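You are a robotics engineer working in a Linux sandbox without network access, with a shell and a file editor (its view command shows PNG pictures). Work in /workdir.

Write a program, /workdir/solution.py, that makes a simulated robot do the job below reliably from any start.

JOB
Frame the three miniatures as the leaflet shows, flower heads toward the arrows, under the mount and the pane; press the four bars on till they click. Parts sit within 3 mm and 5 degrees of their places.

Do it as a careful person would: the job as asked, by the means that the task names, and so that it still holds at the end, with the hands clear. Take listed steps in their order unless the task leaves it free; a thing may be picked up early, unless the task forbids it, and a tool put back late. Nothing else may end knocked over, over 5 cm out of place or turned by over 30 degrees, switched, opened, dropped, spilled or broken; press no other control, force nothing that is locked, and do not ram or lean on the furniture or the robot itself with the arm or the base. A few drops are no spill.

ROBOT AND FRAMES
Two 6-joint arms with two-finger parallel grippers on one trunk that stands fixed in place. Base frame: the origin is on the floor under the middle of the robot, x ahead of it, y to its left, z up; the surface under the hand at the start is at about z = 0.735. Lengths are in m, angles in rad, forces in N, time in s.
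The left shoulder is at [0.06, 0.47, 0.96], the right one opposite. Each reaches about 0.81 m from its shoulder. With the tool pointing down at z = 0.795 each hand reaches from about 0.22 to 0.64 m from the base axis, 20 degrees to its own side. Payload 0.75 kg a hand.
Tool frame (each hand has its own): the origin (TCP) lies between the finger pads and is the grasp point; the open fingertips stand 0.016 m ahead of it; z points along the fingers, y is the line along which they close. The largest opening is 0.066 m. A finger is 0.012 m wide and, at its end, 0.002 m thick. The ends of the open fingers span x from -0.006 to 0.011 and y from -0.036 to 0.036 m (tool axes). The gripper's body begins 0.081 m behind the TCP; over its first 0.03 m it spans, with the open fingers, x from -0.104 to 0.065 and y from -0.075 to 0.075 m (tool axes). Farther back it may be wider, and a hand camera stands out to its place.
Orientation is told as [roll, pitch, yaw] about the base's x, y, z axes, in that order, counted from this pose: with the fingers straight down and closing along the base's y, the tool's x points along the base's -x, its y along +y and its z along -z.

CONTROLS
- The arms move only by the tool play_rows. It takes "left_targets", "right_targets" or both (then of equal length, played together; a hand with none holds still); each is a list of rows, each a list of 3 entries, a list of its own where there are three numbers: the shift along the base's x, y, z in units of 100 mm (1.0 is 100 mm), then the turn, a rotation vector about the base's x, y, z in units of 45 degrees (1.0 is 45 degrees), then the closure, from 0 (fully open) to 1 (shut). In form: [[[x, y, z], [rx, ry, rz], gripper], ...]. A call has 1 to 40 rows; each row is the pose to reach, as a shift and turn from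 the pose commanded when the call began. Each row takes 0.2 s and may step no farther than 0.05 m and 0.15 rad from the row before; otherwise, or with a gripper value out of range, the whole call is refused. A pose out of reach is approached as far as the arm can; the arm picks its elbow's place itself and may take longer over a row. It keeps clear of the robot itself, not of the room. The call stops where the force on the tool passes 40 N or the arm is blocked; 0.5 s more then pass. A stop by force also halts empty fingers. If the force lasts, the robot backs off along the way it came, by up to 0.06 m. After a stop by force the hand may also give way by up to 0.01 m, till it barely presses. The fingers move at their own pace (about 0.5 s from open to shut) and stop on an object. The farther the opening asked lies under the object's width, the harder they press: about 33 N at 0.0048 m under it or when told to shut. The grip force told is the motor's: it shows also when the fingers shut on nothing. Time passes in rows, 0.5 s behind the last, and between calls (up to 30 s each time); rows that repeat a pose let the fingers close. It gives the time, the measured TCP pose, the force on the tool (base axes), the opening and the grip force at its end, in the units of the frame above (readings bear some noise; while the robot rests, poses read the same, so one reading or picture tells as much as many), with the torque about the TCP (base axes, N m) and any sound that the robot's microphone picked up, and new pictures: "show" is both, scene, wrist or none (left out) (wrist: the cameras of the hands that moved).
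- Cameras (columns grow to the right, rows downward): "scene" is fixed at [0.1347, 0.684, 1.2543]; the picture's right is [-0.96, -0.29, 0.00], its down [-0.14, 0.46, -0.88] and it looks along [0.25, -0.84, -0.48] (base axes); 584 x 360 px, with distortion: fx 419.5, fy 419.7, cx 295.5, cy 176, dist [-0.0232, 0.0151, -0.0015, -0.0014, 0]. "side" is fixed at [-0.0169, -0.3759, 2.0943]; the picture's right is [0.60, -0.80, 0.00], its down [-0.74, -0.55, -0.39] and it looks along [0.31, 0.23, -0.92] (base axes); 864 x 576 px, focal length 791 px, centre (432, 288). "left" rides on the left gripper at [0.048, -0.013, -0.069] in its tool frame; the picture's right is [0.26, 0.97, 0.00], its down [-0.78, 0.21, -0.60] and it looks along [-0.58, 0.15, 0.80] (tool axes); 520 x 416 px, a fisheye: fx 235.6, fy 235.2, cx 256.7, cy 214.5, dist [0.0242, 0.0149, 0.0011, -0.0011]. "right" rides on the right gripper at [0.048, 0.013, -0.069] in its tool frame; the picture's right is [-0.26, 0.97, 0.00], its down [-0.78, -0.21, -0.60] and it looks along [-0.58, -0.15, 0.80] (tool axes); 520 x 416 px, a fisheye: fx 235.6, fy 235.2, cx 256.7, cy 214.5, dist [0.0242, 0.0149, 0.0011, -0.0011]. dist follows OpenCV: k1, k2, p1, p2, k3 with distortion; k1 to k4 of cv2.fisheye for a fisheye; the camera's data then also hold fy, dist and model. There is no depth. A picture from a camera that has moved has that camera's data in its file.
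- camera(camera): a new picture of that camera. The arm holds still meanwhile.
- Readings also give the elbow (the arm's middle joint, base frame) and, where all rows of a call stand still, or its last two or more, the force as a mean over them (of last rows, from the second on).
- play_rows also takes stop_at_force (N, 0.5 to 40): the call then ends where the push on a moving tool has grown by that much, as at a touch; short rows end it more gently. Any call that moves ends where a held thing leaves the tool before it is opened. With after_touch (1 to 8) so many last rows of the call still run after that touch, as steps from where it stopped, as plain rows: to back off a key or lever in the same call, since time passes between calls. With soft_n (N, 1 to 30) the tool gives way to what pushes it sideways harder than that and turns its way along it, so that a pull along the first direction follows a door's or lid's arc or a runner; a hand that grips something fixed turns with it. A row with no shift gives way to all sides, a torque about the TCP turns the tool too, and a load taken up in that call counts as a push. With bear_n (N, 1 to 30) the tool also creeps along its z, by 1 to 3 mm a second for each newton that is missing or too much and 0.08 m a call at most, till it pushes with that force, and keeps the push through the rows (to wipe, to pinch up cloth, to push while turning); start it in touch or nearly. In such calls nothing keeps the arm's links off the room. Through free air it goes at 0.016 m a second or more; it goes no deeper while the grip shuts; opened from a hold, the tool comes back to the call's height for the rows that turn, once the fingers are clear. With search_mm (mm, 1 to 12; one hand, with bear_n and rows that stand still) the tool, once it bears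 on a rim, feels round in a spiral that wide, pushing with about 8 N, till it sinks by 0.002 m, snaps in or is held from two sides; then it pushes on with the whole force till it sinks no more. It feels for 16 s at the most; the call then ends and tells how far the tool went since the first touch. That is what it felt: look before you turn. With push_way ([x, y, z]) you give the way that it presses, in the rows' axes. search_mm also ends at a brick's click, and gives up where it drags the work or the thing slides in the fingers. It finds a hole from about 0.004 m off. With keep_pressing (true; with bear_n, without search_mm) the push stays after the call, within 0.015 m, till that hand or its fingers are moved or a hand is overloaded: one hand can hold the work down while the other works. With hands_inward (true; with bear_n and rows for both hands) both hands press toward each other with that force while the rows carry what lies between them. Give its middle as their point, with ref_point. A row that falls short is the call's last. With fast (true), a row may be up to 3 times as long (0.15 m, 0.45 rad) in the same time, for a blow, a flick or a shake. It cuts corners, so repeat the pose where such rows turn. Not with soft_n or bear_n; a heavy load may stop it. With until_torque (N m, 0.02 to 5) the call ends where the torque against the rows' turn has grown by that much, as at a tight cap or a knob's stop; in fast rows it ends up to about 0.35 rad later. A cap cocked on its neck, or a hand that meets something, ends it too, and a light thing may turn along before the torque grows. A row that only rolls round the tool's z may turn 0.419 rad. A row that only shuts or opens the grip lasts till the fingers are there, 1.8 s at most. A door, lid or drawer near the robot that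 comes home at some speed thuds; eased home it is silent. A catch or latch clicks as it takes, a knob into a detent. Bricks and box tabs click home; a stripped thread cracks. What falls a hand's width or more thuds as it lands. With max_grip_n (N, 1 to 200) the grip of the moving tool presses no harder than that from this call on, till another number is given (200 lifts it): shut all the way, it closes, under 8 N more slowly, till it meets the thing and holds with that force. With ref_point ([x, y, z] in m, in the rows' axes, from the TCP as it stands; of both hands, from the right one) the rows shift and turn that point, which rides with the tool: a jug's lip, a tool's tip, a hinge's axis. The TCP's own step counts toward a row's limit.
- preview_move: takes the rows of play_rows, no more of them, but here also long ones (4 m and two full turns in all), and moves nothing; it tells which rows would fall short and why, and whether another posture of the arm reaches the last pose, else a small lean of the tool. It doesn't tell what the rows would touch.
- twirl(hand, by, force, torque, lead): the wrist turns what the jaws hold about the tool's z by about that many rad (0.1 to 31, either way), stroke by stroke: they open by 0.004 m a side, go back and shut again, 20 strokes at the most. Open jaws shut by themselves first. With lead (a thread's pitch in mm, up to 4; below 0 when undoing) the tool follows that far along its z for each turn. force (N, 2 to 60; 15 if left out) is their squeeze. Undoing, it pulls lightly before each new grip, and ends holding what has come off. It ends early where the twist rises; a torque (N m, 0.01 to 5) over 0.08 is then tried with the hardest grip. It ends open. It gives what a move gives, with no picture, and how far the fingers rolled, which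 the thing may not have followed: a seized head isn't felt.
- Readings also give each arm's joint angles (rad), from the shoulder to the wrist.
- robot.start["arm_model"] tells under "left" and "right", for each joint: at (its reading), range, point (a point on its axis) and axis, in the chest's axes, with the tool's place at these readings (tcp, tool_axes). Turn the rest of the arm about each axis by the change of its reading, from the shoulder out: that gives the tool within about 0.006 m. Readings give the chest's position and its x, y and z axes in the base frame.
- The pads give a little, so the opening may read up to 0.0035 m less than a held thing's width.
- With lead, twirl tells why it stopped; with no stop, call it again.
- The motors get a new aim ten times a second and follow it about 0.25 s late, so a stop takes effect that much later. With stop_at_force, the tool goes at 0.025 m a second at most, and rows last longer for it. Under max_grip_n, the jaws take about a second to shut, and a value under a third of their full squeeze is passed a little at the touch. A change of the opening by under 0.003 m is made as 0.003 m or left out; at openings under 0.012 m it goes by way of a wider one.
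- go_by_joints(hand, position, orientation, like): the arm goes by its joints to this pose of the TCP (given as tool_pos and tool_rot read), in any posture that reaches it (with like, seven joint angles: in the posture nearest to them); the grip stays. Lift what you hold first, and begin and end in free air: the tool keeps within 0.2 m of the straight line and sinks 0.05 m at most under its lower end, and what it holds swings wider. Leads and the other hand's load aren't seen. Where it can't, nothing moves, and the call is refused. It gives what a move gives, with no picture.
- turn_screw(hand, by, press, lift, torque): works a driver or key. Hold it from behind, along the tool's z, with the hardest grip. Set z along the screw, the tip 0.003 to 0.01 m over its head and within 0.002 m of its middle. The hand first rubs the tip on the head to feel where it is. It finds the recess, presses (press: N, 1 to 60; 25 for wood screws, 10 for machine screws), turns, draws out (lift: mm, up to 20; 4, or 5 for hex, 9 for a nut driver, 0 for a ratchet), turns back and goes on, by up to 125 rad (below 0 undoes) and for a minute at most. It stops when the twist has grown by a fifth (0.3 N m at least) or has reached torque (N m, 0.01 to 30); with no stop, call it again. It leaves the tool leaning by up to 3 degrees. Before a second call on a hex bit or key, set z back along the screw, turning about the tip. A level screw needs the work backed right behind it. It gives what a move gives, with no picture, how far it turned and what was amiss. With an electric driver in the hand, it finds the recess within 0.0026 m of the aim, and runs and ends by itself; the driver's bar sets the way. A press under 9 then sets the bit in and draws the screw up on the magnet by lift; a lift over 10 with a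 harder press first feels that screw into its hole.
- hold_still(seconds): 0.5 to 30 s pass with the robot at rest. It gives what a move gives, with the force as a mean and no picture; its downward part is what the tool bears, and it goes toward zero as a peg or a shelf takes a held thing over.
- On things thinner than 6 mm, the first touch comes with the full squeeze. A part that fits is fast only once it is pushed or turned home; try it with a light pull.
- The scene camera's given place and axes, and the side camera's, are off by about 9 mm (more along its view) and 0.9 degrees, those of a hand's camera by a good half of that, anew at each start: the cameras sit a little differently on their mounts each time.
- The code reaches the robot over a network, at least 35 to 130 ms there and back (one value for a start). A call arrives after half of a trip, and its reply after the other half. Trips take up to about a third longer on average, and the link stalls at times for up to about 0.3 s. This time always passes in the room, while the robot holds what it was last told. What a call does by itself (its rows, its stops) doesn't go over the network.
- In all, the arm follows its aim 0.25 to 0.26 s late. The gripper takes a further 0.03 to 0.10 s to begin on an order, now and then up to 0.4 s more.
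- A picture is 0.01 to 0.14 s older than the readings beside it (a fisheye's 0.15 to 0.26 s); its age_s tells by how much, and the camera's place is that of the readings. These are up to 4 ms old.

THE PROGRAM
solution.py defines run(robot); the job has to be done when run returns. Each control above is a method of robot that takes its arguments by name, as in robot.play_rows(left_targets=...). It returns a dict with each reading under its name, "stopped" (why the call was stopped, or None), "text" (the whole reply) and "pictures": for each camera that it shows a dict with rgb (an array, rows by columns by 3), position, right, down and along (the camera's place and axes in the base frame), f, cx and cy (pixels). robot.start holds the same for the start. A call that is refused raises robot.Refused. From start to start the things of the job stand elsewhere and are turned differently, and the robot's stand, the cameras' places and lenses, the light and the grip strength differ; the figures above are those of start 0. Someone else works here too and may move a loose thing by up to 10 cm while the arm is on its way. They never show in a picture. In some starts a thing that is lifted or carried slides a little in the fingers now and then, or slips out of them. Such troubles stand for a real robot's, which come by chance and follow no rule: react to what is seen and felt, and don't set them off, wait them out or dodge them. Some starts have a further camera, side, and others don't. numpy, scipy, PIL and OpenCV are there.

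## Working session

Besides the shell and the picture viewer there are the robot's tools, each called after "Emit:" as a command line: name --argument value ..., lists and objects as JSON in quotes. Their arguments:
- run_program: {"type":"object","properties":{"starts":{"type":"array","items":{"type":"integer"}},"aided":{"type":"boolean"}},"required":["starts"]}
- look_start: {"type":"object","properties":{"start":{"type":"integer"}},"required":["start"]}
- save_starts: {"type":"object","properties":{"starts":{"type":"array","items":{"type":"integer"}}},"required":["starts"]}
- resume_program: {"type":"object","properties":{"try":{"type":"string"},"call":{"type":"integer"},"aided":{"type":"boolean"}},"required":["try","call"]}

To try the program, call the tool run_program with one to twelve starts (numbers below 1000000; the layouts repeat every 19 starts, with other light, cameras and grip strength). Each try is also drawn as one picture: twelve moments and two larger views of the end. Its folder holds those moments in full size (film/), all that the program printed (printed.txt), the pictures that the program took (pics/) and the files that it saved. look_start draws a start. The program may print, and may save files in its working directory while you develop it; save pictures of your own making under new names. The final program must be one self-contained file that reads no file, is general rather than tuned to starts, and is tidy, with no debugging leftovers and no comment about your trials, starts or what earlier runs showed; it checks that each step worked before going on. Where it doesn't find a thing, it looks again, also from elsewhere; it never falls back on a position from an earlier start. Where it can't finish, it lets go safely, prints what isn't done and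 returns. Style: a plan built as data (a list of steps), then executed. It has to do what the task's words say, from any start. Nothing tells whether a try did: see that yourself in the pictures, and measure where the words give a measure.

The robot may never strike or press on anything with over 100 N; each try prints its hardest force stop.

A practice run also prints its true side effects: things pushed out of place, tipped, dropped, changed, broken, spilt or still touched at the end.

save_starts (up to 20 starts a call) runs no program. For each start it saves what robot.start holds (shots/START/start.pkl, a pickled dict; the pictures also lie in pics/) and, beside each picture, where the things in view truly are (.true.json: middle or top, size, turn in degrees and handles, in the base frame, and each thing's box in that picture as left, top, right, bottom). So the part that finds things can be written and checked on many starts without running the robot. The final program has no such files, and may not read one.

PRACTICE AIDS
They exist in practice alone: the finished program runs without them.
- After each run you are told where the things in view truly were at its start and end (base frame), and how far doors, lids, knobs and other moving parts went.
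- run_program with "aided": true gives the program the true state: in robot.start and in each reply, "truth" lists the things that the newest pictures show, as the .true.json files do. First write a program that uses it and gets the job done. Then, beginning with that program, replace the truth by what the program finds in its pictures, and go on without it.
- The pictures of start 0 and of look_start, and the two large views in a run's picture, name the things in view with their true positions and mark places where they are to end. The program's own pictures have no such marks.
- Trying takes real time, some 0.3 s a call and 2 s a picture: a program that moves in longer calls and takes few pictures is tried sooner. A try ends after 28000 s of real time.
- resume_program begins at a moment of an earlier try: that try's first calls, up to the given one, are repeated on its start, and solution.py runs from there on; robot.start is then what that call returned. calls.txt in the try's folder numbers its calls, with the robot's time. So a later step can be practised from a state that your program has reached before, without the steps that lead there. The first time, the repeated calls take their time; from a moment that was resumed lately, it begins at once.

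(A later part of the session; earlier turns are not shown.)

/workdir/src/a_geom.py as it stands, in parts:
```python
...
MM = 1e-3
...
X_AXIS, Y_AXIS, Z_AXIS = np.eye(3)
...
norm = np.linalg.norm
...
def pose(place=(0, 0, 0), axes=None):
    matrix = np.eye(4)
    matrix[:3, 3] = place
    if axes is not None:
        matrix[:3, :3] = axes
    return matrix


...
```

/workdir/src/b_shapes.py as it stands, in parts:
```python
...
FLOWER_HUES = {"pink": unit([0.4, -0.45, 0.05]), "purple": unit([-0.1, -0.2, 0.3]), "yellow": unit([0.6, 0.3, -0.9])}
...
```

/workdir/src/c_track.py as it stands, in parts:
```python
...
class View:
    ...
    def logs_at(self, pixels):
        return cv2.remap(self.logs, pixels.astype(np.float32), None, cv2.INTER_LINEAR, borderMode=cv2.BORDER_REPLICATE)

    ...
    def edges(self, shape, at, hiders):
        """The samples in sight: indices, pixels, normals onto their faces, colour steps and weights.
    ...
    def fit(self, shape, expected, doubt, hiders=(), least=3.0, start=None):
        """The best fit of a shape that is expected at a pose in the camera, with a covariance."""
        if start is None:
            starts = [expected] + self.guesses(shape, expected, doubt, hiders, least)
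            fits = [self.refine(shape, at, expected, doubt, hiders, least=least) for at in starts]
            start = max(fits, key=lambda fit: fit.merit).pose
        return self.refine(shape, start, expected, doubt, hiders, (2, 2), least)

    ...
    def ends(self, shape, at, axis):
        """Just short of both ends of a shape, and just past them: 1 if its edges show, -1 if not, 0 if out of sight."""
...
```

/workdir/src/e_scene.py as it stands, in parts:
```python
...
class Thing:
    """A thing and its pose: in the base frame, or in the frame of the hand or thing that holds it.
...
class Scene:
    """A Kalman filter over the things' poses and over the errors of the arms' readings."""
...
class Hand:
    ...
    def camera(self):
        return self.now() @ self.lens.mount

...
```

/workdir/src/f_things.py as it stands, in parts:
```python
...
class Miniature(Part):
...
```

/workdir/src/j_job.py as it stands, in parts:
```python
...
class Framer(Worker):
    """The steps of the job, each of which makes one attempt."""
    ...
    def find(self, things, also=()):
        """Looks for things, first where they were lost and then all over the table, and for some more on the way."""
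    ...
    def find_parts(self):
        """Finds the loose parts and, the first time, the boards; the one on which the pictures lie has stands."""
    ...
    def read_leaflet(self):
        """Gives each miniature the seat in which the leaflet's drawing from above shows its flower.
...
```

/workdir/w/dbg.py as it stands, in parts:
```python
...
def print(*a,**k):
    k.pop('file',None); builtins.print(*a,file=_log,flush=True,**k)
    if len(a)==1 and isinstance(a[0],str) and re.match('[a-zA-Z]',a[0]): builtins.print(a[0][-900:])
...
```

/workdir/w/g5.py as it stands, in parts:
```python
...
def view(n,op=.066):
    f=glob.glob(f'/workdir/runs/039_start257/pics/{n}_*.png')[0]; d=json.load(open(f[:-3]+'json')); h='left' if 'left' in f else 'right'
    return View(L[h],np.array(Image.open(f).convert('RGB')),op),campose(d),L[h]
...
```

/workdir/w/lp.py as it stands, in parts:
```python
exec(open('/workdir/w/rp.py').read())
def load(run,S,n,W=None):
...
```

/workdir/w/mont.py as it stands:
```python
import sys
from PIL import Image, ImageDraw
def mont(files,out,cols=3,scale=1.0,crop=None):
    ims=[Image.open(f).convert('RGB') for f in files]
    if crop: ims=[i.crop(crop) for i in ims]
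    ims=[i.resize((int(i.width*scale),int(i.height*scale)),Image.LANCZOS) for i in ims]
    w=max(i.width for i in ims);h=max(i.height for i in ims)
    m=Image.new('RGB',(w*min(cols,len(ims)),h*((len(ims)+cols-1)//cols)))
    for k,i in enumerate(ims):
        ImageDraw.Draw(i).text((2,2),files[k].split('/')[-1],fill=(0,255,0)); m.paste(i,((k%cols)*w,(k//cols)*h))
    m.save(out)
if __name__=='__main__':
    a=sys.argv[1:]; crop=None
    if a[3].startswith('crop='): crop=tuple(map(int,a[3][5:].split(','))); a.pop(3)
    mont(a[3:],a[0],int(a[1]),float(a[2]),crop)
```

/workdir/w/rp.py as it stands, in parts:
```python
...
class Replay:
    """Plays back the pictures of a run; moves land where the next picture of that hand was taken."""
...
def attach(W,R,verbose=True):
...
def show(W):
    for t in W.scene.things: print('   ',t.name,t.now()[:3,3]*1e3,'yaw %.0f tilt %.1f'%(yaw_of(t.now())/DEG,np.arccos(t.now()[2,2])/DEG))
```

Emit:
run_program --starts '[266,267,268,269,270,271,272,273,274,275,276,277]'

```text
start 266: the program ran to its end; ended at 741 s after 616 calls; force stops 0; side effects: none; picture: runs/044_start266/film.png
truly, at the start (base frame, m): triple picture frame middle [0.453, -0.128, 0.751], turned -82.0 degrees; pink cosmos miniature middle [0.368, 0.078, 0.749], turned -83.0 degrees; purple agapanthus miniature middle [0.348, 0.237, 0.749], turned -83.0 degrees; yellow daisy miniature middle [0.358, 0.157, 0.749], turned -83.0 degrees; green window mount middle [0.442, 0.168, 0.75], turned -83.0 degrees; clear pane middle [0.532, 0.179, 0.75], turned -83.0 degrees; long frame bar middle [0.557, -0.261, 0.746], turned -92.0 degrees; long frame bar middle [0.454, -0.428, 0.747], turned -97.0 degrees; short frame bar middle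 [0.684, -0.451, 0.741], turned -102.0 degrees; short frame bar middle [0.338, -0.13, 0.741], turned 25.0 degrees; board for frame bars middle [0.429, -0.425, 0.738], turned -97.0 degrees; board for pictures middle [0.442, 0.168, 0.742], turned -83.0 degrees; leaflet middle [0.672, -0.135, 0.882], turned -90.0 degrees; leaflet middle [0.674, -0.365, 1.417], turned -90.0 degrees
truly, at the end (base frame, m): triple picture frame middle [0.455, -0.127, 0.751], turned -81.0 degrees; pink cosmos miniature middle [0.446, -0.068, 0.752], turned -81.0 degrees; purple agapanthus miniature middle [0.455, -0.127, 0.752], turned -81.0 degrees; yellow daisy miniature middle [0.464, -0.187, 0.752], turned -81.0 degrees; green window mount middle [0.456, -0.128, 0.756], turned -81.0 degrees; clear pane middle [0.456, -0.127, 0.758], turned -81.0 degrees; long frame bar middle [0.492, -0.121, 0.767], turned -81.0 degrees; long frame bar middle [0.419, -0.133, 0.767], turned -81.0 degrees; short frame bar middle [0.44, -0.026, 0.767], turned -81.0 degrees; short frame bar middle [0.471, -0.228, 0.767], turned 99.0 degrees; board for frame bars middle [0.429, -0.425, 0.738], turned -97.0 degrees; board for pictures middle [0.442, 0.168, 0.742], turned -83.0 degrees
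Done.

start 267: the program ran to its end; ended at 593 s after 535 calls; force stops 0; side effects: none; picture: runs/044_start267/film.png
truly, at the start (base frame, m): triple picture frame middle [0.404, -0.031, 0.751], turned -85.0 degrees; pink cosmos miniature middle [0.327, 0.172, 0.749], turned -83.0 degrees; purple agapanthus miniature middle [0.309, 0.331, 0.749], turned -83.0 degrees; yellow daisy miniature middle [0.318, 0.252, 0.749], turned -83.0 degrees; green window mount middle [0.402, 0.262, 0.75], turned -83.0 degrees; clear pane middle [0.492, 0.272, 0.75], turned -83.0 degrees; long frame bar middle [0.496, -0.154, 0.746], turned 89.0 degrees; long frame bar middle [0.4, -0.317, 0.747], turned -96.0 degrees; short frame bar middle [0.293, -0.298, 0.747], turned 72.0 degrees; short frame bar middle [0.277, -0.182, 0.747], turned -142.0 degrees; board for pictures middle [0.402, 0.262, 0.742], turned -83.0 degrees; leaflet middle [0.622, -0.035, 0.882], turned -90.0 degrees; board for frame bars middle [0.375, -0.315, 0.738], turned -96.0 degrees
truly, at the end (base frame, m): triple picture frame middle [0.406, -0.026, 0.751], turned -85.0 degrees; pink cosmos miniature middle [0.401, 0.033, 0.752], turned -85.0 degrees; purple agapanthus miniature middle [0.407, -0.026, 0.752], turned -84.0 degrees; yellow daisy miniature middle [0.412, -0.086, 0.752], turned -84.0 degrees; green window mount middle [0.406, -0.027, 0.756], turned -84.0 degrees; clear pane middle [0.406, -0.026, 0.758], turned -84.0 degrees; long frame bar middle [0.37, -0.03, 0.767], turned 95.0 degrees; long frame bar middle [0.443, -0.023, 0.767], turned -85.0 degrees; short frame bar middle [0.397, 0.075, 0.767], turned -85.0 degrees; short frame bar middle [0.416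, -0.128, 0.767], turned -85.0 degrees; board for frame bars middle [0.375, -0.315, 0.738], turned -96.0 degrees; board for pictures middle [0.402, 0.262, 0.742], turned -83.0 degrees
Done.

start 268: the program ran to its end; ended at 720 s after 650 calls; force stops 0; side effects: none; picture: runs/044_start268/film.png
truly, at the start (base frame, m): triple picture frame middle [0.416, -0.122, 0.751], turned -86.0 degrees; pink cosmos miniature middle [0.306, 0.08, 0.749], turned -89.0 degrees; purple agapanthus miniature middle [0.302, 0.24, 0.749], turned -89.0 degrees; yellow daisy miniature middle [0.304, 0.16, 0.749], turned -89.0 degrees; green window mount middle [0.389, 0.162, 0.75], turned -89.0 degrees; clear pane middle [0.479, 0.164, 0.75], turned -89.0 degrees; long frame bar middle [0.553, -0.5, 0.746], turned -129.0 degrees; long frame bar middle [0.425, -0.438, 0.747], turned -93.0 degrees; short frame bar middle [0.289, -0.076, 0.741], turned -170.0 degrees; short frame bar middle [0.323, -0.3, 0.747], turned 102.0 degrees; leaflet middle [0.616, -0.132, 0.882], turned -91.0 degrees; board for frame bars middle [0.4, -0.437, 0.738], turned -93.0 degrees; board for pictures middle [0.389, 0.162, 0.742], turned -89.0 degrees; leaflet middle [0.624, -0.365, 1.417], turned -90.0 degrees
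truly, at the end (base frame, m): triple picture frame middle [0.416, -0.12, 0.751], turned -86.0 degrees; pink cosmos miniature middle [0.411, -0.061, 0.752], turned -86.0 degrees; purple agapanthus miniature middle [0.415, -0.121, 0.752], turned -86.0 degrees; yellow daisy miniature middle [0.421, -0.181, 0.752], turned -86.0 degrees; green window mount middle [0.417, -0.12, 0.756], turned -86.0 degrees; clear pane middle [0.416, -0.12, 0.758], turned -86.0 degrees; long frame bar middle [0.453, -0.118, 0.767], turned -86.0 degrees; long frame bar middle [0.379, -0.123, 0.767], turned -86.0 degrees; short frame bar middle [0.423, -0.222, 0.767], turned -85.0 degrees; short frame bar middle [0.408, -0.019, 0.767], turned -86.0 degrees; board for frame bars middle [0.4, -0.437, 0.738], turned -93.0 degrees; board for pictures middle [0.389, 0.162, 0.742], turned -89.0 degrees
lay the purple miniature in: the purple miniature slipped out of the left hand
lay the second long bar in: the second long bar slid in the jaws
lay the first short bar in: the first short bar slid in the jaws
Done.

start 269: the program ran to its end; ended at 742 s after 683 calls; force stops 0; side effects: none; picture: runs/044_start269/film.png
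truly, at the start (base frame, m): triple picture frame middle [0.52, -0.135, 0.751], turned -90.0 degrees; pink cosmos miniature middle [0.403, 0.057, 0.749], turned -86.0 degrees; purple agapanthus miniature middle [0.392, 0.217, 0.749], turned -86.0 degrees; yellow daisy miniature middle [0.397, 0.137, 0.749], turned -86.0 degrees; green window mount middle [0.482, 0.143, 0.75], turned -86.0 degrees; clear pane middle [0.572, 0.149, 0.75], turned -86.0 degrees; long frame bar middle [0.573, -0.42, 0.747], turned -89.0 degrees; long frame bar middle [0.513, -0.42, 0.747], turned -89.0 degrees; short frame bar middle [0.613, -0.191, 0.741], turned 80.0 degrees; short frame bar middle [0.408, -0.098, 0.741], turned 149.0 degrees; board for pictures middle [0.482, 0.143, 0.742], turned -86.0 degrees; board for frame bars middle [0.489, -0.421, 0.738], turned -89.0 degrees; leaflet middle [0.722, -0.135, 0.882], turned -90.0 degrees
truly, at the end (base frame, m): triple picture frame middle [0.521, -0.133, 0.751], turned -90.0 degrees; pink cosmos miniature middle [0.521, -0.074, 0.752], turned -90.0 degrees; purple agapanthus miniature middle [0.521, -0.134, 0.752], turned -90.0 degrees; yellow daisy miniature middle [0.522, -0.193, 0.752], turned -89.0 degrees; green window mount middle [0.522, -0.134, 0.756], turned -90.0 degrees; clear pane middle [0.521, -0.134, 0.758], turned -90.0 degrees; long frame bar middle [0.558, -0.133, 0.767], turned -90.0 degrees; long frame bar middle [0.484, -0.134, 0.767], turned -90.0 degrees; short frame bar middle [0.521, -0.031, 0.767], turned 90.0 degrees; short frame bar middle [0.522, -0.235, 0.767], turned -90.0 degrees; board for frame bars middle [0.488, -0.421, 0.738], turned -89.0 degrees
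Done.

start 270: the program ran to its end; ended at 816 s after 730 calls; force stops 0; side effects: none; picture: runs/044_start270/film.png
truly, at the start (base frame, m): triple picture frame middle [0.496, -0.025, 0.751], turned -92.0 degrees; pink cosmos miniature middle [0.37, 0.168, 0.749], turned -87.0 degrees; purple agapanthus miniature middle [0.362, 0.328, 0.749], turned -87.0 degrees; yellow daisy miniature middle [0.366, 0.248, 0.749], turned -87.0 degrees; green window mount middle [0.451, 0.253, 0.75], turned -87.0 degrees; clear pane middle [0.541, 0.257, 0.75], turned -87.0 degrees; long frame bar middle [0.543, -0.378, 0.747], turned -93.0 degrees; long frame bar middle [0.477, -0.329, 0.747], turned -87.0 degrees; short frame bar middle [0.33, -0.137, 0.741], turned 35.0 degrees; short frame bar middle [0.395, -0.092, 0.741], turned 141.0 degrees; board for pictures middle [0.451, 0.253, 0.742], turned -87.0 degrees; board for frame bars middle [0.452, -0.331, 0.738], turned -87.0 degrees; leaflet middle [0.666, -0.045, 0.882], turned -88.0 degrees
truly, at the end (base frame, m): triple picture frame middle [0.497, -0.023, 0.751], turned -91.0 degrees; pink cosmos miniature middle [0.497, 0.037, 0.752], turned -91.0 degrees; purple agapanthus miniature middle [0.497, -0.023, 0.752], turned -91.0 degrees; yellow daisy miniature middle [0.496, -0.083, 0.752], turned -91.0 degrees; green window mount middle [0.497, -0.023, 0.756], turned -91.0 degrees; clear pane middle [0.497, -0.023, 0.758], turned -91.0 degrees; long frame bar middle [0.534, -0.024, 0.767], turned -91.0 degrees; long frame bar middle [0.46, -0.023, 0.767], turned 89.0 degrees; short frame bar middle [0.495, -0.125, 0.767], turned 89.0 degrees; short frame bar middle [0.499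, 0.079, 0.767], turned 89.0 degrees; board for frame bars middle [0.452, -0.331, 0.738], turned -87.0 degrees; board for pictures middle [0.451, 0.253, 0.742], turned -87.0 degrees
lay the yellow miniature in: the yellow miniature is not where it was
Done.

start 271: the program ran to its end; ended at 906 s after 840 calls; force stops 0; side effects: none; picture: runs/044_start271/film.png
truly, at the start (base frame, m): triple picture frame middle [0.412, -0.073, 0.751], turned -91.0 degrees; pink cosmos miniature middle [0.31, 0.134, 0.749], turned -94.0 degrees; purple agapanthus miniature middle [0.322, 0.293, 0.749], turned -94.0 degrees; yellow daisy miniature middle [0.316, 0.213, 0.749], turned -94.0 degrees; green window mount middle [0.401, 0.207, 0.75], turned -94.0 degrees; clear pane middle [0.491, 0.2, 0.75], turned -94.0 degrees; long frame bar middle [0.244, -0.378, 0.741], turned 89.0 degrees; long frame bar middle [0.425, -0.37, 0.747], turned -90.0 degrees; short frame bar middle [0.532, -0.37, 0.745], turned -172.0 degrees; short frame bar middle [0.364, -0.287, 0.747], turned -81.0 degrees; board for frame bars middle [0.4, -0.37, 0.738], turned -90.0 degrees; leaflet middle [0.615, -0.081, 0.882], turned -89.0 degrees; board for pictures middle [0.401, 0.207, 0.742], turned -94.0 degrees; leaflet middle [0.624, -0.315, 1.417], turned -90.0 degrees
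truly, at the end (base frame, m): triple picture frame middle [0.416, -0.066, 0.751], turned -91.0 degrees; pink cosmos miniature middle [0.416, -0.006, 0.752], turned -91.0 degrees; purple agapanthus miniature middle [0.415, -0.066, 0.752], turned -91.0 degrees; yellow daisy miniature middle [0.414, -0.126, 0.752], turned -91.0 degrees; green window mount middle [0.415, -0.066, 0.756], turned -91.0 degrees; clear pane middle [0.415, -0.066, 0.758], turned -91.0 degrees; long frame bar middle [0.453, -0.067, 0.767], turned -91.0 degrees; long frame bar middle [0.379, -0.066, 0.767], turned -91.0 degrees; short frame bar middle [0.418, 0.036, 0.767], turned 89.0 degrees; short frame bar middle [0.413, -0.168, 0.767], turned 89.0 degrees; board for frame bars middle [0.4, -0.37, 0.738], turned -90.0 degrees; board for pictures middle [0.401, 0.207, 0.742], turned -94.0 degrees
lay the yellow miniature in: the yellow miniature slipped out of the right hand
lay the pane in: the pane slipped out of the left hand
lay the second short bar in: the second short bar slid in the jaws
Done.

start 272: the program ran to its end; ended at 524 s after 354 calls; force stops 0; side effects: none; picture: runs/044_start272/film.png
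truly, at the start (base frame, m): triple picture frame middle [0.501, -0.076, 0.751], turned -96.0 degrees; pink cosmos miniature middle [0.428, 0.127, 0.749], turned -86.0 degrees; purple agapanthus miniature middle [0.416, 0.287, 0.749], turned -86.0 degrees; yellow daisy miniature middle [0.422, 0.207, 0.749], turned -86.0 degrees; green window mount middle [0.507, 0.213, 0.75], turned -86.0 degrees; clear pane middle [0.597, 0.219, 0.75], turned -86.0 degrees; long frame bar middle [0.604, -0.431, 0.747], turned -127.0 degrees; long frame bar middle [0.508, -0.378, 0.747], turned -92.0 degrees; short frame bar middle [0.403, -0.395, 0.747], turned -131.0 degrees; short frame bar middle [0.604, -0.156, 0.741], turned 101.0 degrees; board for frame bars middle [0.483, -0.378, 0.738], turned -92.0 degrees; board for pictures middle [0.507, 0.213, 0.742], turned -86.0 degrees; leaflet middle [0.722, -0.085, 0.882], turned -90.0 degrees
truly, at the end (base frame, m): triple picture frame middle [0.501, -0.076, 0.751], turned -96.0 degrees; pink cosmos miniature middle [0.506, -0.016, 0.752], turned -96.0 degrees; purple agapanthus miniature middle [0.5, -0.077, 0.752], turned -96.0 degrees; yellow daisy miniature middle [0.494, -0.137, 0.752], turned -96.0 degrees; green window mount middle [0.524, 0.159, 0.747], turned -90.0 degrees; clear pane middle [0.602, 0.216, 0.75], turned -86.0 degrees; long frame bar middle [0.604, -0.431, 0.747], turned -127.0 degrees; long frame bar middle [0.508, -0.378, 0.747], turned -92.0 degrees; short frame bar middle [0.403, -0.395, 0.747], turned -131.0 degrees; short frame bar middle [0.604, -0.156, 0.741], turned 101.0 degrees; board for frame bars middle [0.483, -0.378, 0.738], turned -92.0 degrees; board for pictures middle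 [0.512, 0.21, 0.742], turned -86.0 degrees
lay the yellow miniature in: the yellow miniature is not where it was
lay the mount in: the other board is not where it was
lay the mount in: there is no way to bring the mount to its place
lay the mount in: there is no way to bring the mount to its place
lay the mount in: there is no way to bring the mount to its place
lay the mount in: there is no way to bring the mount to its place
lay the mount in: there is no way to bring the mount to its place
lay the mount in: there is no way to bring the mount to its place
lay the mount in: there is no way to bring the mount to its place
lay the mount in: there is no way to bring the mount to its place
lay the mount in: there is no way to bring the mount to its place
lay the mount in: there is no way to bring the mount to its place
lay the mount in: there is no way to bring the mount to its place
lay the mount in: there is no way to bring the mount to its place
lay the mount in: there is no way to bring the mount to its place
lay the mount in: there is no way to bring the mount to its place
lay the mount in: there is no way to bring the mount to its place
lay the mount in: there is no way to bring the mount to its place
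lay the mount in: there is no way to bring the mount to its place
Not done: lay the mount in; lay the pane in; feel that the pane lies flat; lay the first long bar in; press the first long bar on; lay the second long bar in; press the second long bar on; lay the first short bar in; press the first short bar on; lay the second short bar in; press the second short bar on

start 273: the program ran to its end; ended at 715 s after 572 calls; force stops 0; side effects: none; picture: runs/044_start273/film.png
truly, at the start (base frame, m): triple picture frame middle [0.473, 0.077, 0.751], turned -95.0 degrees; pink cosmos miniature middle [0.38, 0.283, 0.749], turned -85.0 degrees; purple agapanthus miniature middle [0.366, 0.442, 0.749], turned -85.0 degrees; yellow daisy miniature middle [0.373, 0.363, 0.749], turned -85.0 degrees; green window mount middle [0.458, 0.37, 0.75], turned -85.0 degrees; clear pane middle [0.547, 0.377, 0.75], turned -85.0 degrees; long frame bar middle [0.617, -0.18, 0.746], turned -179.0 degrees; long frame bar middle [0.475, -0.22, 0.747], turned -90.0 degrees; short frame bar middle [0.307, -0.222, 0.745], turned 113.0 degrees; short frame bar middle [0.324, 0.022, 0.741], turned 156.0 degrees; board for pictures middle [0.458, 0.37, 0.742], turned -85.0 degrees; leaflet middle [0.672, 0.065, 0.882], turned -90.0 degrees; board for frame bars middle [0.45, -0.22, 0.738], turned -90.0 degrees
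truly, at the end (base frame, m): triple picture frame middle [0.475, 0.075, 0.751], turned -96.0 degrees; pink cosmos miniature middle [0.481, 0.134, 0.752], turned -96.0 degrees; purple agapanthus miniature middle [0.476, 0.075, 0.752], turned -96.0 degrees; yellow daisy miniature middle [0.47, 0.015, 0.752], turned -96.0 degrees; green window mount middle [0.475, 0.075, 0.756], turned 84.0 degrees; clear pane middle [0.474, 0.075, 0.758], turned -96.0 degrees; long frame bar middle [0.512, 0.071, 0.767], turned -96.0 degrees; long frame bar middle [0.438, 0.078, 0.767], turned -96.0 degrees; short frame bar middle [0.465, -0.027, 0.767], turned -96.0 degrees; short frame bar middle [0.485, 0.176, 0.767], turned -95.0 degrees; board for pictures middle [0.458, 0.37, 0.742], turned -85.0 degrees; board for frame bars middle [0.45, -0.22, 0.738], turned -90.0 degrees
lay the second long bar in: the second long bar is not where it was
Done.

start 274: the program ran to its end; ended at 890 s after 766 calls; force stops 0; side effects: none; picture: runs/044_start274/film.png
truly, at the start (base frame, m): triple picture frame middle [0.395, 0.066, 0.751], turned -88.0 degrees; pink cosmos miniature middle [0.308, 0.275, 0.749], turned -85.0 degrees; purple agapanthus miniature middle [0.293, 0.435, 0.749], turned -85.0 degrees; yellow daisy miniature middle [0.3, 0.355, 0.749], turned -85.0 degrees; green window mount middle [0.385, 0.363, 0.75], turned -85.0 degrees; clear pane middle [0.475, 0.372, 0.75], turned -85.0 degrees; long frame bar middle [0.248, -0.218, 0.741], turned 92.0 degrees; long frame bar middle [0.425, -0.22, 0.747], turned -90.0 degrees; short frame bar middle [0.48, -0.104, 0.747], turned -122.0 degrees; short frame bar middle [0.498,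 -0.198, 0.747], turned 100.0 degrees; board for pictures middle [0.385, 0.363, 0.742], turned -85.0 degrees; leaflet middle [0.622, 0.065, 0.882], turned -90.0 degrees; board for frame bars middle [0.4, -0.22, 0.738], turned -90.0 degrees
truly, at the end (base frame, m): triple picture frame middle [0.397, 0.063, 0.751], turned -88.0 degrees; pink cosmos miniature middle [0.394, 0.124, 0.752], turned -88.0 degrees; purple agapanthus miniature middle [0.398, 0.063, 0.752], turned -88.0 degrees; yellow daisy miniature middle [0.4, 0.004, 0.752], turned -88.0 degrees; green window mount middle [0.398, 0.063, 0.756], turned 92.0 degrees; clear pane middle [0.398, 0.063, 0.758], turned -88.0 degrees; long frame bar middle [0.36, 0.062, 0.767], turned -88.0 degrees; long frame bar middle [0.434, 0.065, 0.767], turned -88.0 degrees; short frame bar middle [0.401, -0.039, 0.767], turned -88.0 degrees; short frame bar middle [0.393, 0.165, 0.767], turned -88.0 degrees; board for pictures middle [0.385, 0.363, 0.742], turned -85.0 degrees; board for frame bars middle [0.4, -0.22, 0.738], turned -90.0 degrees
lay the mount in: the mount slipped out of the left hand
lay the mount in: the mount slid in the jaws
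lay the pane in: the pane slipped out of the left hand
lay the first long bar in: the first long bar is not where it was
lay the first long bar in: the right hand stopped: it could not reach its goal
lay the first long bar in: the right hand stopped: it could not reach its goal
Done.

start 275: the program ran to its end; ended at 774 s after 275 calls; force stops 0; side effects: none; picture: runs/044_start275/film.png
truly, at the start (base frame, m): triple picture frame middle [0.344, 0.055, 0.751], turned -98.0 degrees; pink cosmos miniature middle [0.253, 0.272, 0.749], turned -90.0 degrees; purple agapanthus miniature middle [0.253, 0.432, 0.749], turned -90.0 degrees; yellow daisy miniature middle [0.253, 0.352, 0.749], turned -90.0 degrees; green window mount middle [0.338, 0.352, 0.75], turned -90.0 degrees; clear pane middle [0.428, 0.352, 0.75], turned -90.0 degrees; long frame bar middle [0.422, -0.224, 0.747], turned -86.0 degrees; long frame bar middle [0.362, -0.228, 0.747], turned -86.0 degrees; short frame bar middle [0.461, 0.045, 0.741], turned 67.0 degrees; short frame bar middle [0.225, -0.227, 0.747], turned 125.0 degrees; leaflet middle [0.57, 0.058, 0.882], turned -90.0 degrees; board for pictures middle [0.338, 0.352, 0.742], turned -90.0 degrees; board for frame bars middle [0.337, -0.23, 0.738], turned -86.0 degrees
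truly, at the end (base frame, m): triple picture frame middle [0.344, 0.055, 0.751], turned -98.0 degrees; pink cosmos miniature middle [0.253, 0.272, 0.749], turned -90.0 degrees; purple agapanthus miniature middle [0.253, 0.432, 0.749], turned -90.0 degrees; yellow daisy miniature middle [0.253, 0.352, 0.749], turned -90.0 degrees; green window mount middle [0.338, 0.352, 0.75], turned -90.0 degrees; clear pane middle [0.428, 0.352, 0.75], turned -90.0 degrees; long frame bar middle [0.422, -0.224, 0.747], turned -86.0 degrees; long frame bar middle [0.362, -0.228, 0.747], turned -86.0 degrees; short frame bar middle [0.461, 0.045, 0.741], turned 67.0 degrees; short frame bar middle [0.225, -0.227, 0.747], turned 125.0 degrees; board for pictures middle [0.338, 0.352, 0.742], turned -90.0 degrees; board for frame bars middle [0.337, -0.23, 0.738], turned -86.0 degrees
find the parts: not found: purple miniature, pane
find the parts: not found: purple miniature, pane
find the parts: not found: purple miniature, pane
Not done: find the parts; lay the pink miniature in; lay the purple miniature in; lay the yellow miniature in; lay the mount in; lay the pane in; feel that the pane lies flat; lay the first long bar in; press the first long bar on; lay the second long bar in; press the second long bar on; lay the first short bar in; press the first short bar on; lay the second short bar in; press the second short bar on

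start 276: the program ran to its end; ended at 890 s after 674 calls; force stops 0; side effects: none; picture: runs/044_start276/film.png
truly, at the start (base frame, m): triple picture frame middle [0.361, 0.064, 0.751], turned -94.0 degrees; pink cosmos miniature middle [0.23, 0.281, 0.749], turned -96.0 degrees; purple agapanthus miniature middle [0.247, 0.44, 0.749], turned -96.0 degrees; yellow daisy miniature middle [0.239, 0.36, 0.749], turned -96.0 degrees; green window mount middle [0.323, 0.352, 0.75], turned -96.0 degrees; clear pane middle [0.413, 0.342, 0.75], turned -96.0 degrees; long frame bar middle [0.519, -0.287, 0.745], turned -63.0 degrees; long frame bar middle [0.373, -0.238, 0.747], turned -88.0 degrees; short frame bar middle [0.459, 0.014, 0.741], turned -16.0 degrees; short frame bar middle [0.322, -0.175, 0.747], turned -33.0 degrees; board for pictures middle [0.323, 0.352, 0.742], turned -96.0 degrees; leaflet middle [0.559, 0.083, 0.882], turned -90.0 degrees; board for frame bars middle [0.349, -0.239, 0.738], turned -88.0 degrees
truly, at the end (base frame, m): triple picture frame middle [0.366, 0.057, 0.751], turned -95.0 degrees; pink cosmos miniature middle [0.37, 0.118, 0.752], turned -95.0 degrees; purple agapanthus miniature middle [0.365, 0.057, 0.752], turned -95.0 degrees; yellow daisy miniature middle [0.361, -0.003, 0.752], turned -95.0 degrees; green window mount middle [0.366, 0.057, 0.756], turned -95.0 degrees; clear pane middle [0.366, 0.057, 0.758], turned 85.0 degrees; long frame bar middle [0.402, 0.054, 0.767], turned 85.0 degrees; long frame bar middle [0.329, 0.06, 0.767], turned 85.0 degrees; short frame bar middle [0.374, 0.159, 0.767], turned 86.0 degrees; short frame bar middle [0.357, -0.044, 0.767],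 turned -95.0 degrees; board for pictures middle [0.323, 0.352, 0.742], turned -96.0 degrees; board for frame bars middle [0.349, -0.239, 0.738], turned -88.0 degrees
lay the second long bar in: the right hand has no clear way to its goal
lay the second long bar in: the right hand has no clear way to its goal
lay the second long bar in: the right hand has no clear way to its goal
Done.

start 277: the program ran to its end; ended at 812 s after 711 calls; force stops 0; side effects: none; picture: runs/044_start277/film.png
truly, at the start (base frame, m): triple picture frame middle [0.491, -0.13, 0.751], turned -107.0 degrees; pink cosmos miniature middle [0.425, 0.075, 0.749], turned -89.0 degrees; purple agapanthus miniature middle [0.422, 0.235, 0.749], turned -89.0 degrees; yellow daisy miniature middle [0.424, 0.155, 0.749], turned -89.0 degrees; green window mount middle [0.509, 0.156, 0.75], turned -89.0 degrees; clear pane middle [0.599, 0.158, 0.75], turned -89.0 degrees; long frame bar middle [0.54, -0.487, 0.747], turned 90.0 degrees; long frame bar middle [0.503, -0.422, 0.747], turned -93.0 degrees; short frame bar middle [0.442, -0.491, 0.747], turned -137.0 degrees; short frame bar middle [0.36, -0.315, 0.747], turned -126.0 degrees; board for frame bars middle [0.478, -0.421, 0.738], turned -93.0 degrees; board for pictures middle [0.509, 0.156, 0.742], turned -89.0 degrees; leaflet middle [0.716, -0.11, 0.882], turned -90.0 degrees
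truly, at the end (base frame, m): triple picture frame middle [0.493, -0.128, 0.751], turned -107.0 degrees; pink cosmos miniature middle [0.511, -0.071, 0.752], turned -107.0 degrees; purple agapanthus miniature middle [0.494, -0.129, 0.752], turned -107.0 degrees; yellow daisy miniature middle [0.476, -0.186, 0.752], turned -107.0 degrees; green window mount middle [0.493, -0.129, 0.756], turned -107.0 degrees; clear pane middle [0.493, -0.128, 0.758], turned -107.0 degrees; long frame bar middle [0.528, -0.139, 0.767], turned -107.0 degrees; long frame bar middle [0.458, -0.118, 0.767], turned -107.0 degrees; short frame bar middle [0.523, -0.031, 0.767], turned 73.0 degrees; short frame bar middle [0.463, -0.226, 0.767], turned -107.0 degrees; board for frame bars middle [0.478, -0.421, 0.738], turned -93.0 degrees
Done.
```

```bash
cd /workdir; ls runs/044_start275/pics/*.png | wc -l; ls runs/044_start275/pics/*.png | head -30 | xargs -n1 basename | tr '\n' ' '; echo; ls runs/044_start272/pics/*.png | tail -22 | xargs -n1 basename | tr '\n' ' '; python3 w/mont.py w/a.png 4 0.85 $(ls runs/044_start275/pics/*.png | grep -v /000_ | sed -n 1,16p)
```

```text
132
000_left.png 000_right.png 000_scene.png 000_side.png 003_right.png 006_right.png 008_right.png 010_right.png 013_right.png 016_right.png 019_right.png 022_right.png 025_right.png 028_right.png 032_left.png 035_left.png 038_left.png 040_left.png 043_left.png 045_left.png 048_left.png 052_right.png 054_right.png 057_right.png 059_right.png 062_right.png 064_right.png 067_right.png 071_left.png 073_left.png 
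321_right.png 323_right.png 325_right.png 327_right.png 330_right.png 333_left.png 335_left.png 337_left.png 342_left.png 345_left.png 346_left.png 348_left.png 350_left.png 352_left.png 354_left.png 356_left.png 358_left.png 368_left.png 370_left.png 372_left.png 374_left.png 384_left.png 
```

View /workdir/w/a.png

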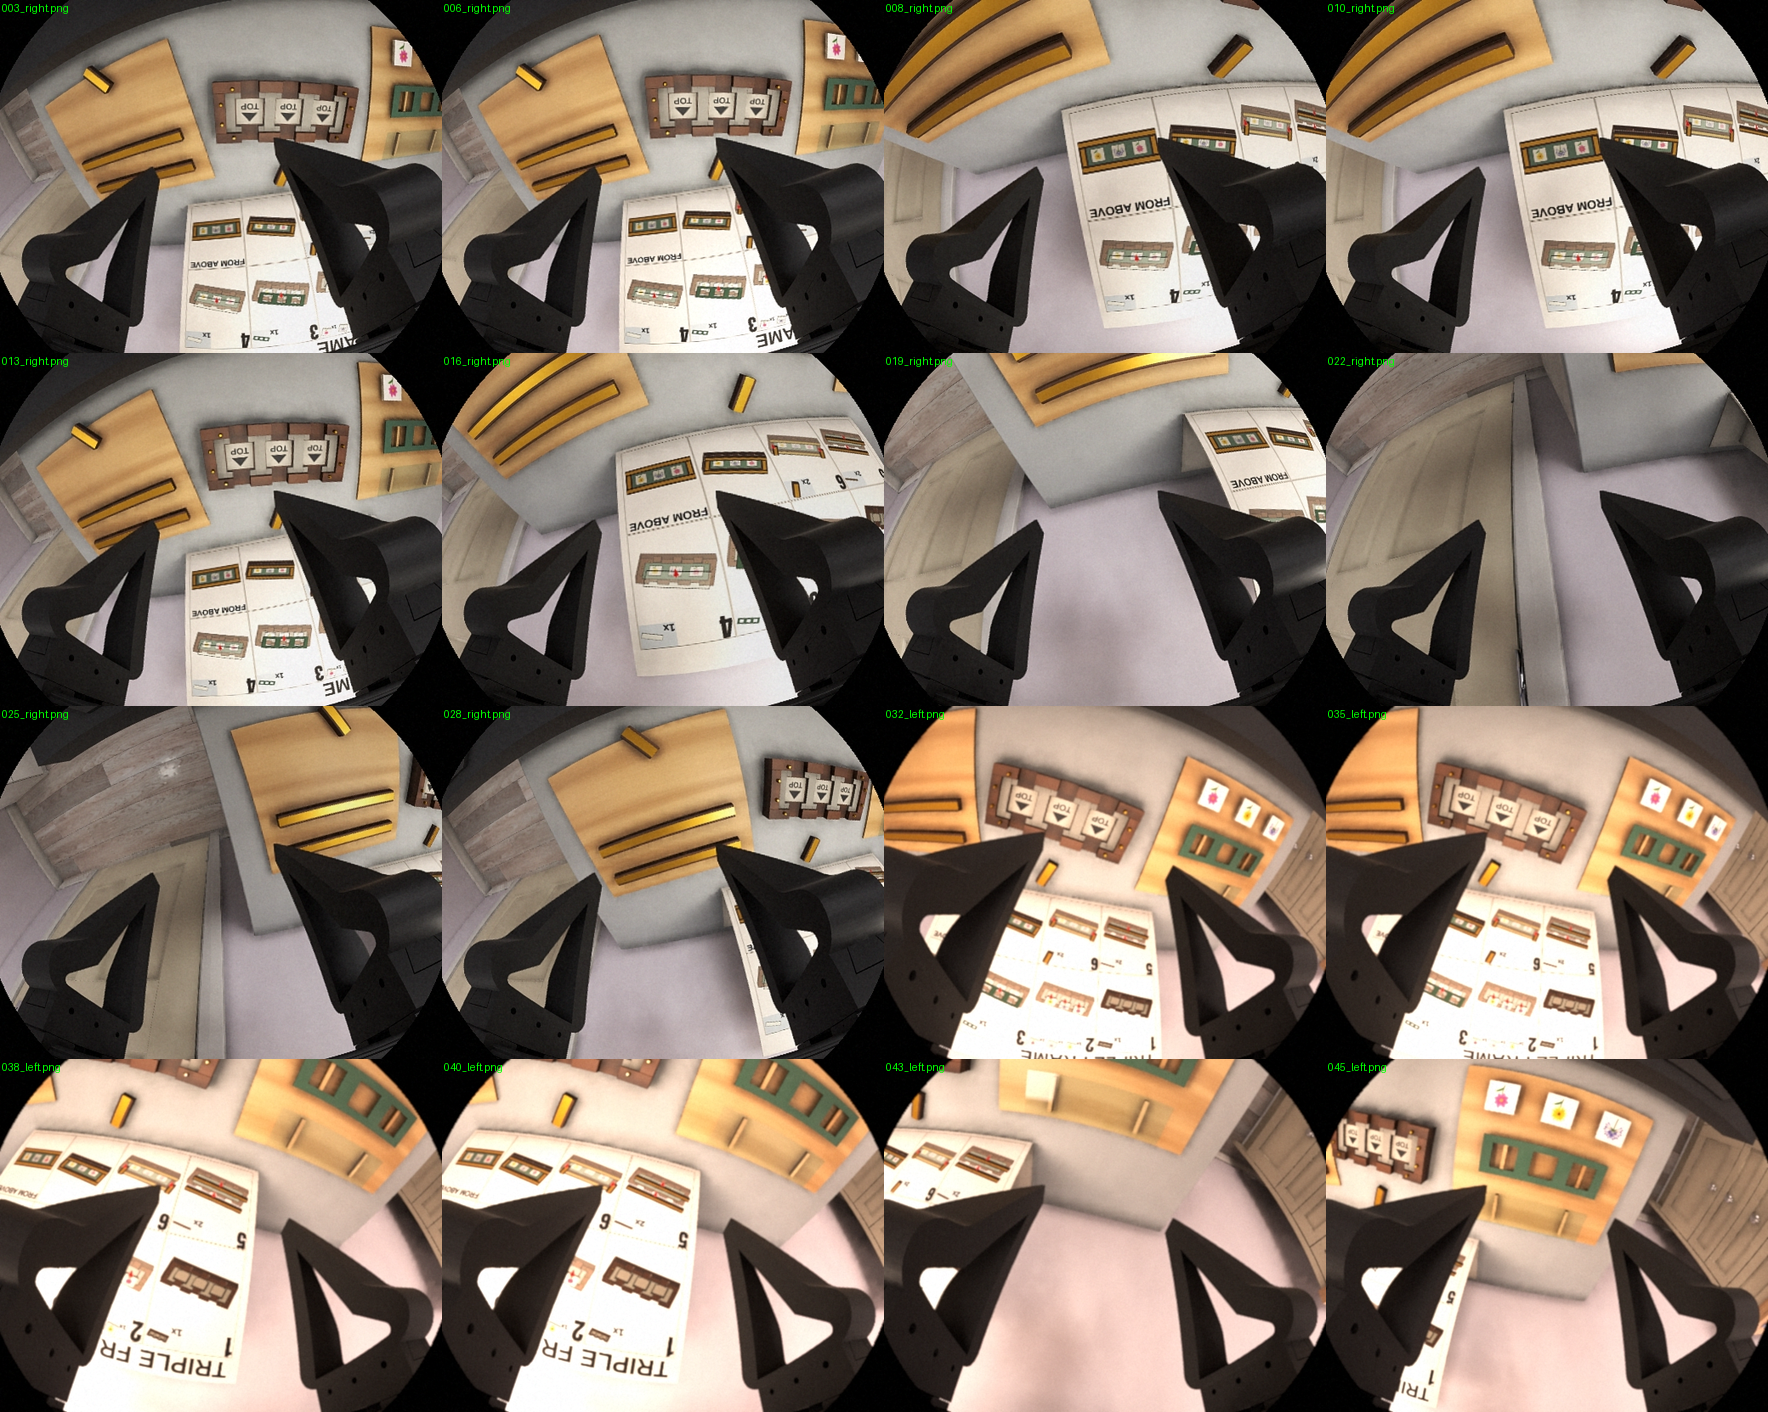

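Emit:
save_starts --starts '[272,275,276,274]'

```text
shots/272: start.pkl, pics/000_scene.true.json, pics/000_right.true.json, pics/000_left.true.json, pics/000_side.true.json
shots/275: start.pkl, pics/000_scene.true.json, pics/000_right.true.json, pics/000_left.true.json, pics/000_side.true.json
shots/276: start.pkl, pics/000_scene.true.json, pics/000_right.true.json, pics/000_left.true.json, pics/000_side.true.json
shots/274: start.pkl, pics/000_scene.true.json, pics/000_right.true.json, pics/000_left.true.json, pics/000_side.true.json
```

```bash
cd /workdir; for s in 266 267 268 269 270 271 272 273 274 275 276 277; do echo $s $(stat -c %y runs/044_start$s/pics/000_left.png | cut -c12-19) $(stat -c %y runs/044_start$s/film.png | cut -c12-19); done; cat > w/h1.py <<'E'
exec(open('/workdir/w/rp.py').read())
R=Replay('044',275); W=Framer(R); attach(W,R,False); K=W.kit
W.find([K.frame]); W.find([K.leaflet]); W.read_leaflet()
_rec=Thing.recognised
def rec(s,view,fit,sides):
    o=_rec(s,view,fit,sides)
    if s is K.pane: print('   pane rec',fit.found,'%.2f'%fit.share,sides,[view.ends(s.shape,fit.pose,a)[1] for a in(X_AXIS,Y_AXIS)])
    return o
Thing.recognised=rec
_mr=Miniature.recognised
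def mr(s,view,fit,sides):
    o=_mr(s,view,fit,sides)
    if s is K.miniatures[1] and (sides>.6).sum()>=3:
        points, ink = view.ink(fit.pose @ pose(s.shape.size * Z_AXIS), 18 * MM)
        heads = {c: np.maximum(ink @ hue - 0.6 * norm(ink, axis=1), 0) for c, hue in FLOWER_HUES.items()}
        hp=heads['purple']+1e-9; m=np.average(points,0,hp)
        print('   mini',R.last[-13:],sides,{c:round(float(h.mean()),4) for c,h in heads.items()},m*1e3,np.sqrt(np.average(norm(points-m,axis=1)**2,0,hp))*1e3,o is not None)
    return o
Miniature.recognised=mr
_m=Scene.match
def m(s,hand,view,thing,*a,**k):
    f,acc=_m(s,hand,view,thing,*a,**k); p=(hand.camera()@f.pose)[:3,3]
    if thing is K.pane and norm(p[:2]-[.428,.352])<.04:
        i,px,n,c,_=view.edges(thing.shape,f.pose,()); 
        if len(i)>8:
            a,b=view.logs_at(np.stack([px+2.5*n,px-2.5*n])); print('      pane fit',R.last[-13:],p*1e3,f.found,'%.2f'%f.share,'step',np.median(a-b,0),'rgb',np.exp(np.median(b,0))-10)
    return f,acc
Scene.match=m
R.files=[f for f in R.files if int(f.split('/')[-1][:3])<=48]
try: W.find_parts()
except End: pass
show(W); pickle.dump((W.hands[0].errors,),open('/tmp/e.pkl','wb'))
E
export OMP_NUM_THREADS=1 OPENBLAS_NUM_THREADS=1; timeout 150 python3 w/h1.py; python3 w/mont.py w/b.png 4 0.85 $(ls runs/044_start272/pics/*.png | tail -8)
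```

```text
266 00:00:00 00:00:00
267 00:00:00 00:00:00
268 00:00:00 00:00:00
269 00:00:00 00:00:00
270 00:00:00 00:00:00
271 00:00:00 00:00:00
272 00:00:00 00:00:00
273 00:00:00 00:00:00
274 00:00:00 00:00:00
275 00:00:00 00:00:00
276 00:00:00 00:00:00
277 00:00:00 00:00:00
   mini 013_right.png [-0.15  0.04  1.    0.85  0.83] {'pink': 0.0009, 'purple': 0.0007, 'yellow': 0.0793} [2.58 1.66 0.  ] 12.651636896804927 False
   mini 013_right.png [-0.15  0.16  1.    0.85  0.76] {'pink': 0.0006, 'purple': 0.001, 'yellow': 0.0764} [1.43 0.4  0.  ] 10.327071596735246 False
   mini 028_right.png [ 0.37 -0.    1.    0.74  0.68] {'pink': 0.0007, 'purple': 0.0003, 'yellow': 0.0011} [2.36 6.3  0.  ] 17.02955586362131 False
   pane rec 19 0.57 [0.   0.36 0.82 0.   0.8 ] [[1, -1], [-1, -1]]
   pane rec 63 1.00 [0. 0. 0. 0. 0.] [[-1, -1], [-1, -1]]
   pane rec 63 1.00 [0. 0. 0. 0. 0.] [[-1, -1], [-1, -1]]
      pane fit /040_left.png [414.54 357.12 743.39] 29 0.37 step [-0.06 -0.04 -0.01] rgb [251.97 183.94 118.8 ]
      pane fit /040_left.png [421.12 337.9  759.73] 38 0.67 step [-0.   -0.03 -0.02] rgb [250.29 193.42 129.98]
      pane fit /040_left.png [426.19 374.66 731.23] 43 0.67 step [-0.04 -0.03 -0.08] rgb [244.04 181.36 124.13]
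   pane rec 43 0.67 [0.5  0.8  0.22 0.09 0.21] [[-1, -1], [-1, -1]]
   pane rec 38 0.67 [0.53 0.1  0.13 0.   0.13] [[-1, -1], [-1, -1]]
   mini /043_left.png [1.   0.79 0.76 0.9  0.88] {'pink': 0.0, 'purple': 0.0004, 'yellow': 0.014} [ 11.66 -11.66   0.  ] 5.13367514053132 False
   mini /048_left.png [1.   1.   1.   0.99 1.  ] {'pink': 0.0, 'purple': 0.0001, 'yellow': 0.072} [0.19 0.37 0.  ] 17.27113104902703 False
   mini /048_left.png [1.   1.   1.   0.99 1.  ] {'pink': 0.0, 'purple': 0.0001, 'yellow': 0.072} [0.07 0.3  0.  ] 17.25056397644072 False
   mini /048_left.png [1.   1.   1.   0.99 1.  ] {'pink': 0.0071, 'purple': 0.0009, 'yellow': 0.0075} [2.8  7.89 0.  ] 8.533513661247113 False
   pane rec 42 0.56 [0.09 0.02 0.84 0.   0.02] [[-1, -1], [-1, -1]]
   pane rec 41 0.53 [0.88 0.19 0.92 0.   0.17] [[-1, -1], [-1, -1]]
    table [  0.   0. 735.] yaw 0 tilt 0.0
    trunk [0. 0. 0.] yaw 0 tilt 0.0
    frame [336.45  56.09 735.34] yaw -98 tilt 0.0
    leaflet [502.21  59.17 736.9 ] yaw -91 tilt 75.9
    wall [653.79  59.45   0.01] yaw -91 tilt 0.1
    one board [ 328.74 -230.09  734.71] yaw -86 tilt 0.1
    first long bar [ 353.06 -228.16  740.96] yaw -86 tilt 2.4
    first short bar [ 216.89 -226.01  740.98] yaw -145 tilt 1.2
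    second long bar [ 413.16 -223.75  740.88] yaw -86 tilt 1.9
    second short bar [453.01  44.86 734.95] yaw -23 tilt 2.2
    other board [331.7  352.48 734.8 ] yaw -90 tilt 0.1
    pink miniature [246.07 272.9  746.47] yaw -91 tilt 2.0
    mount [331.63 352.61 750.71] yaw -90 tilt 0.5
    yellow miniature [246.65 352.99 750.1 ] yaw -90 tilt 0.2
```

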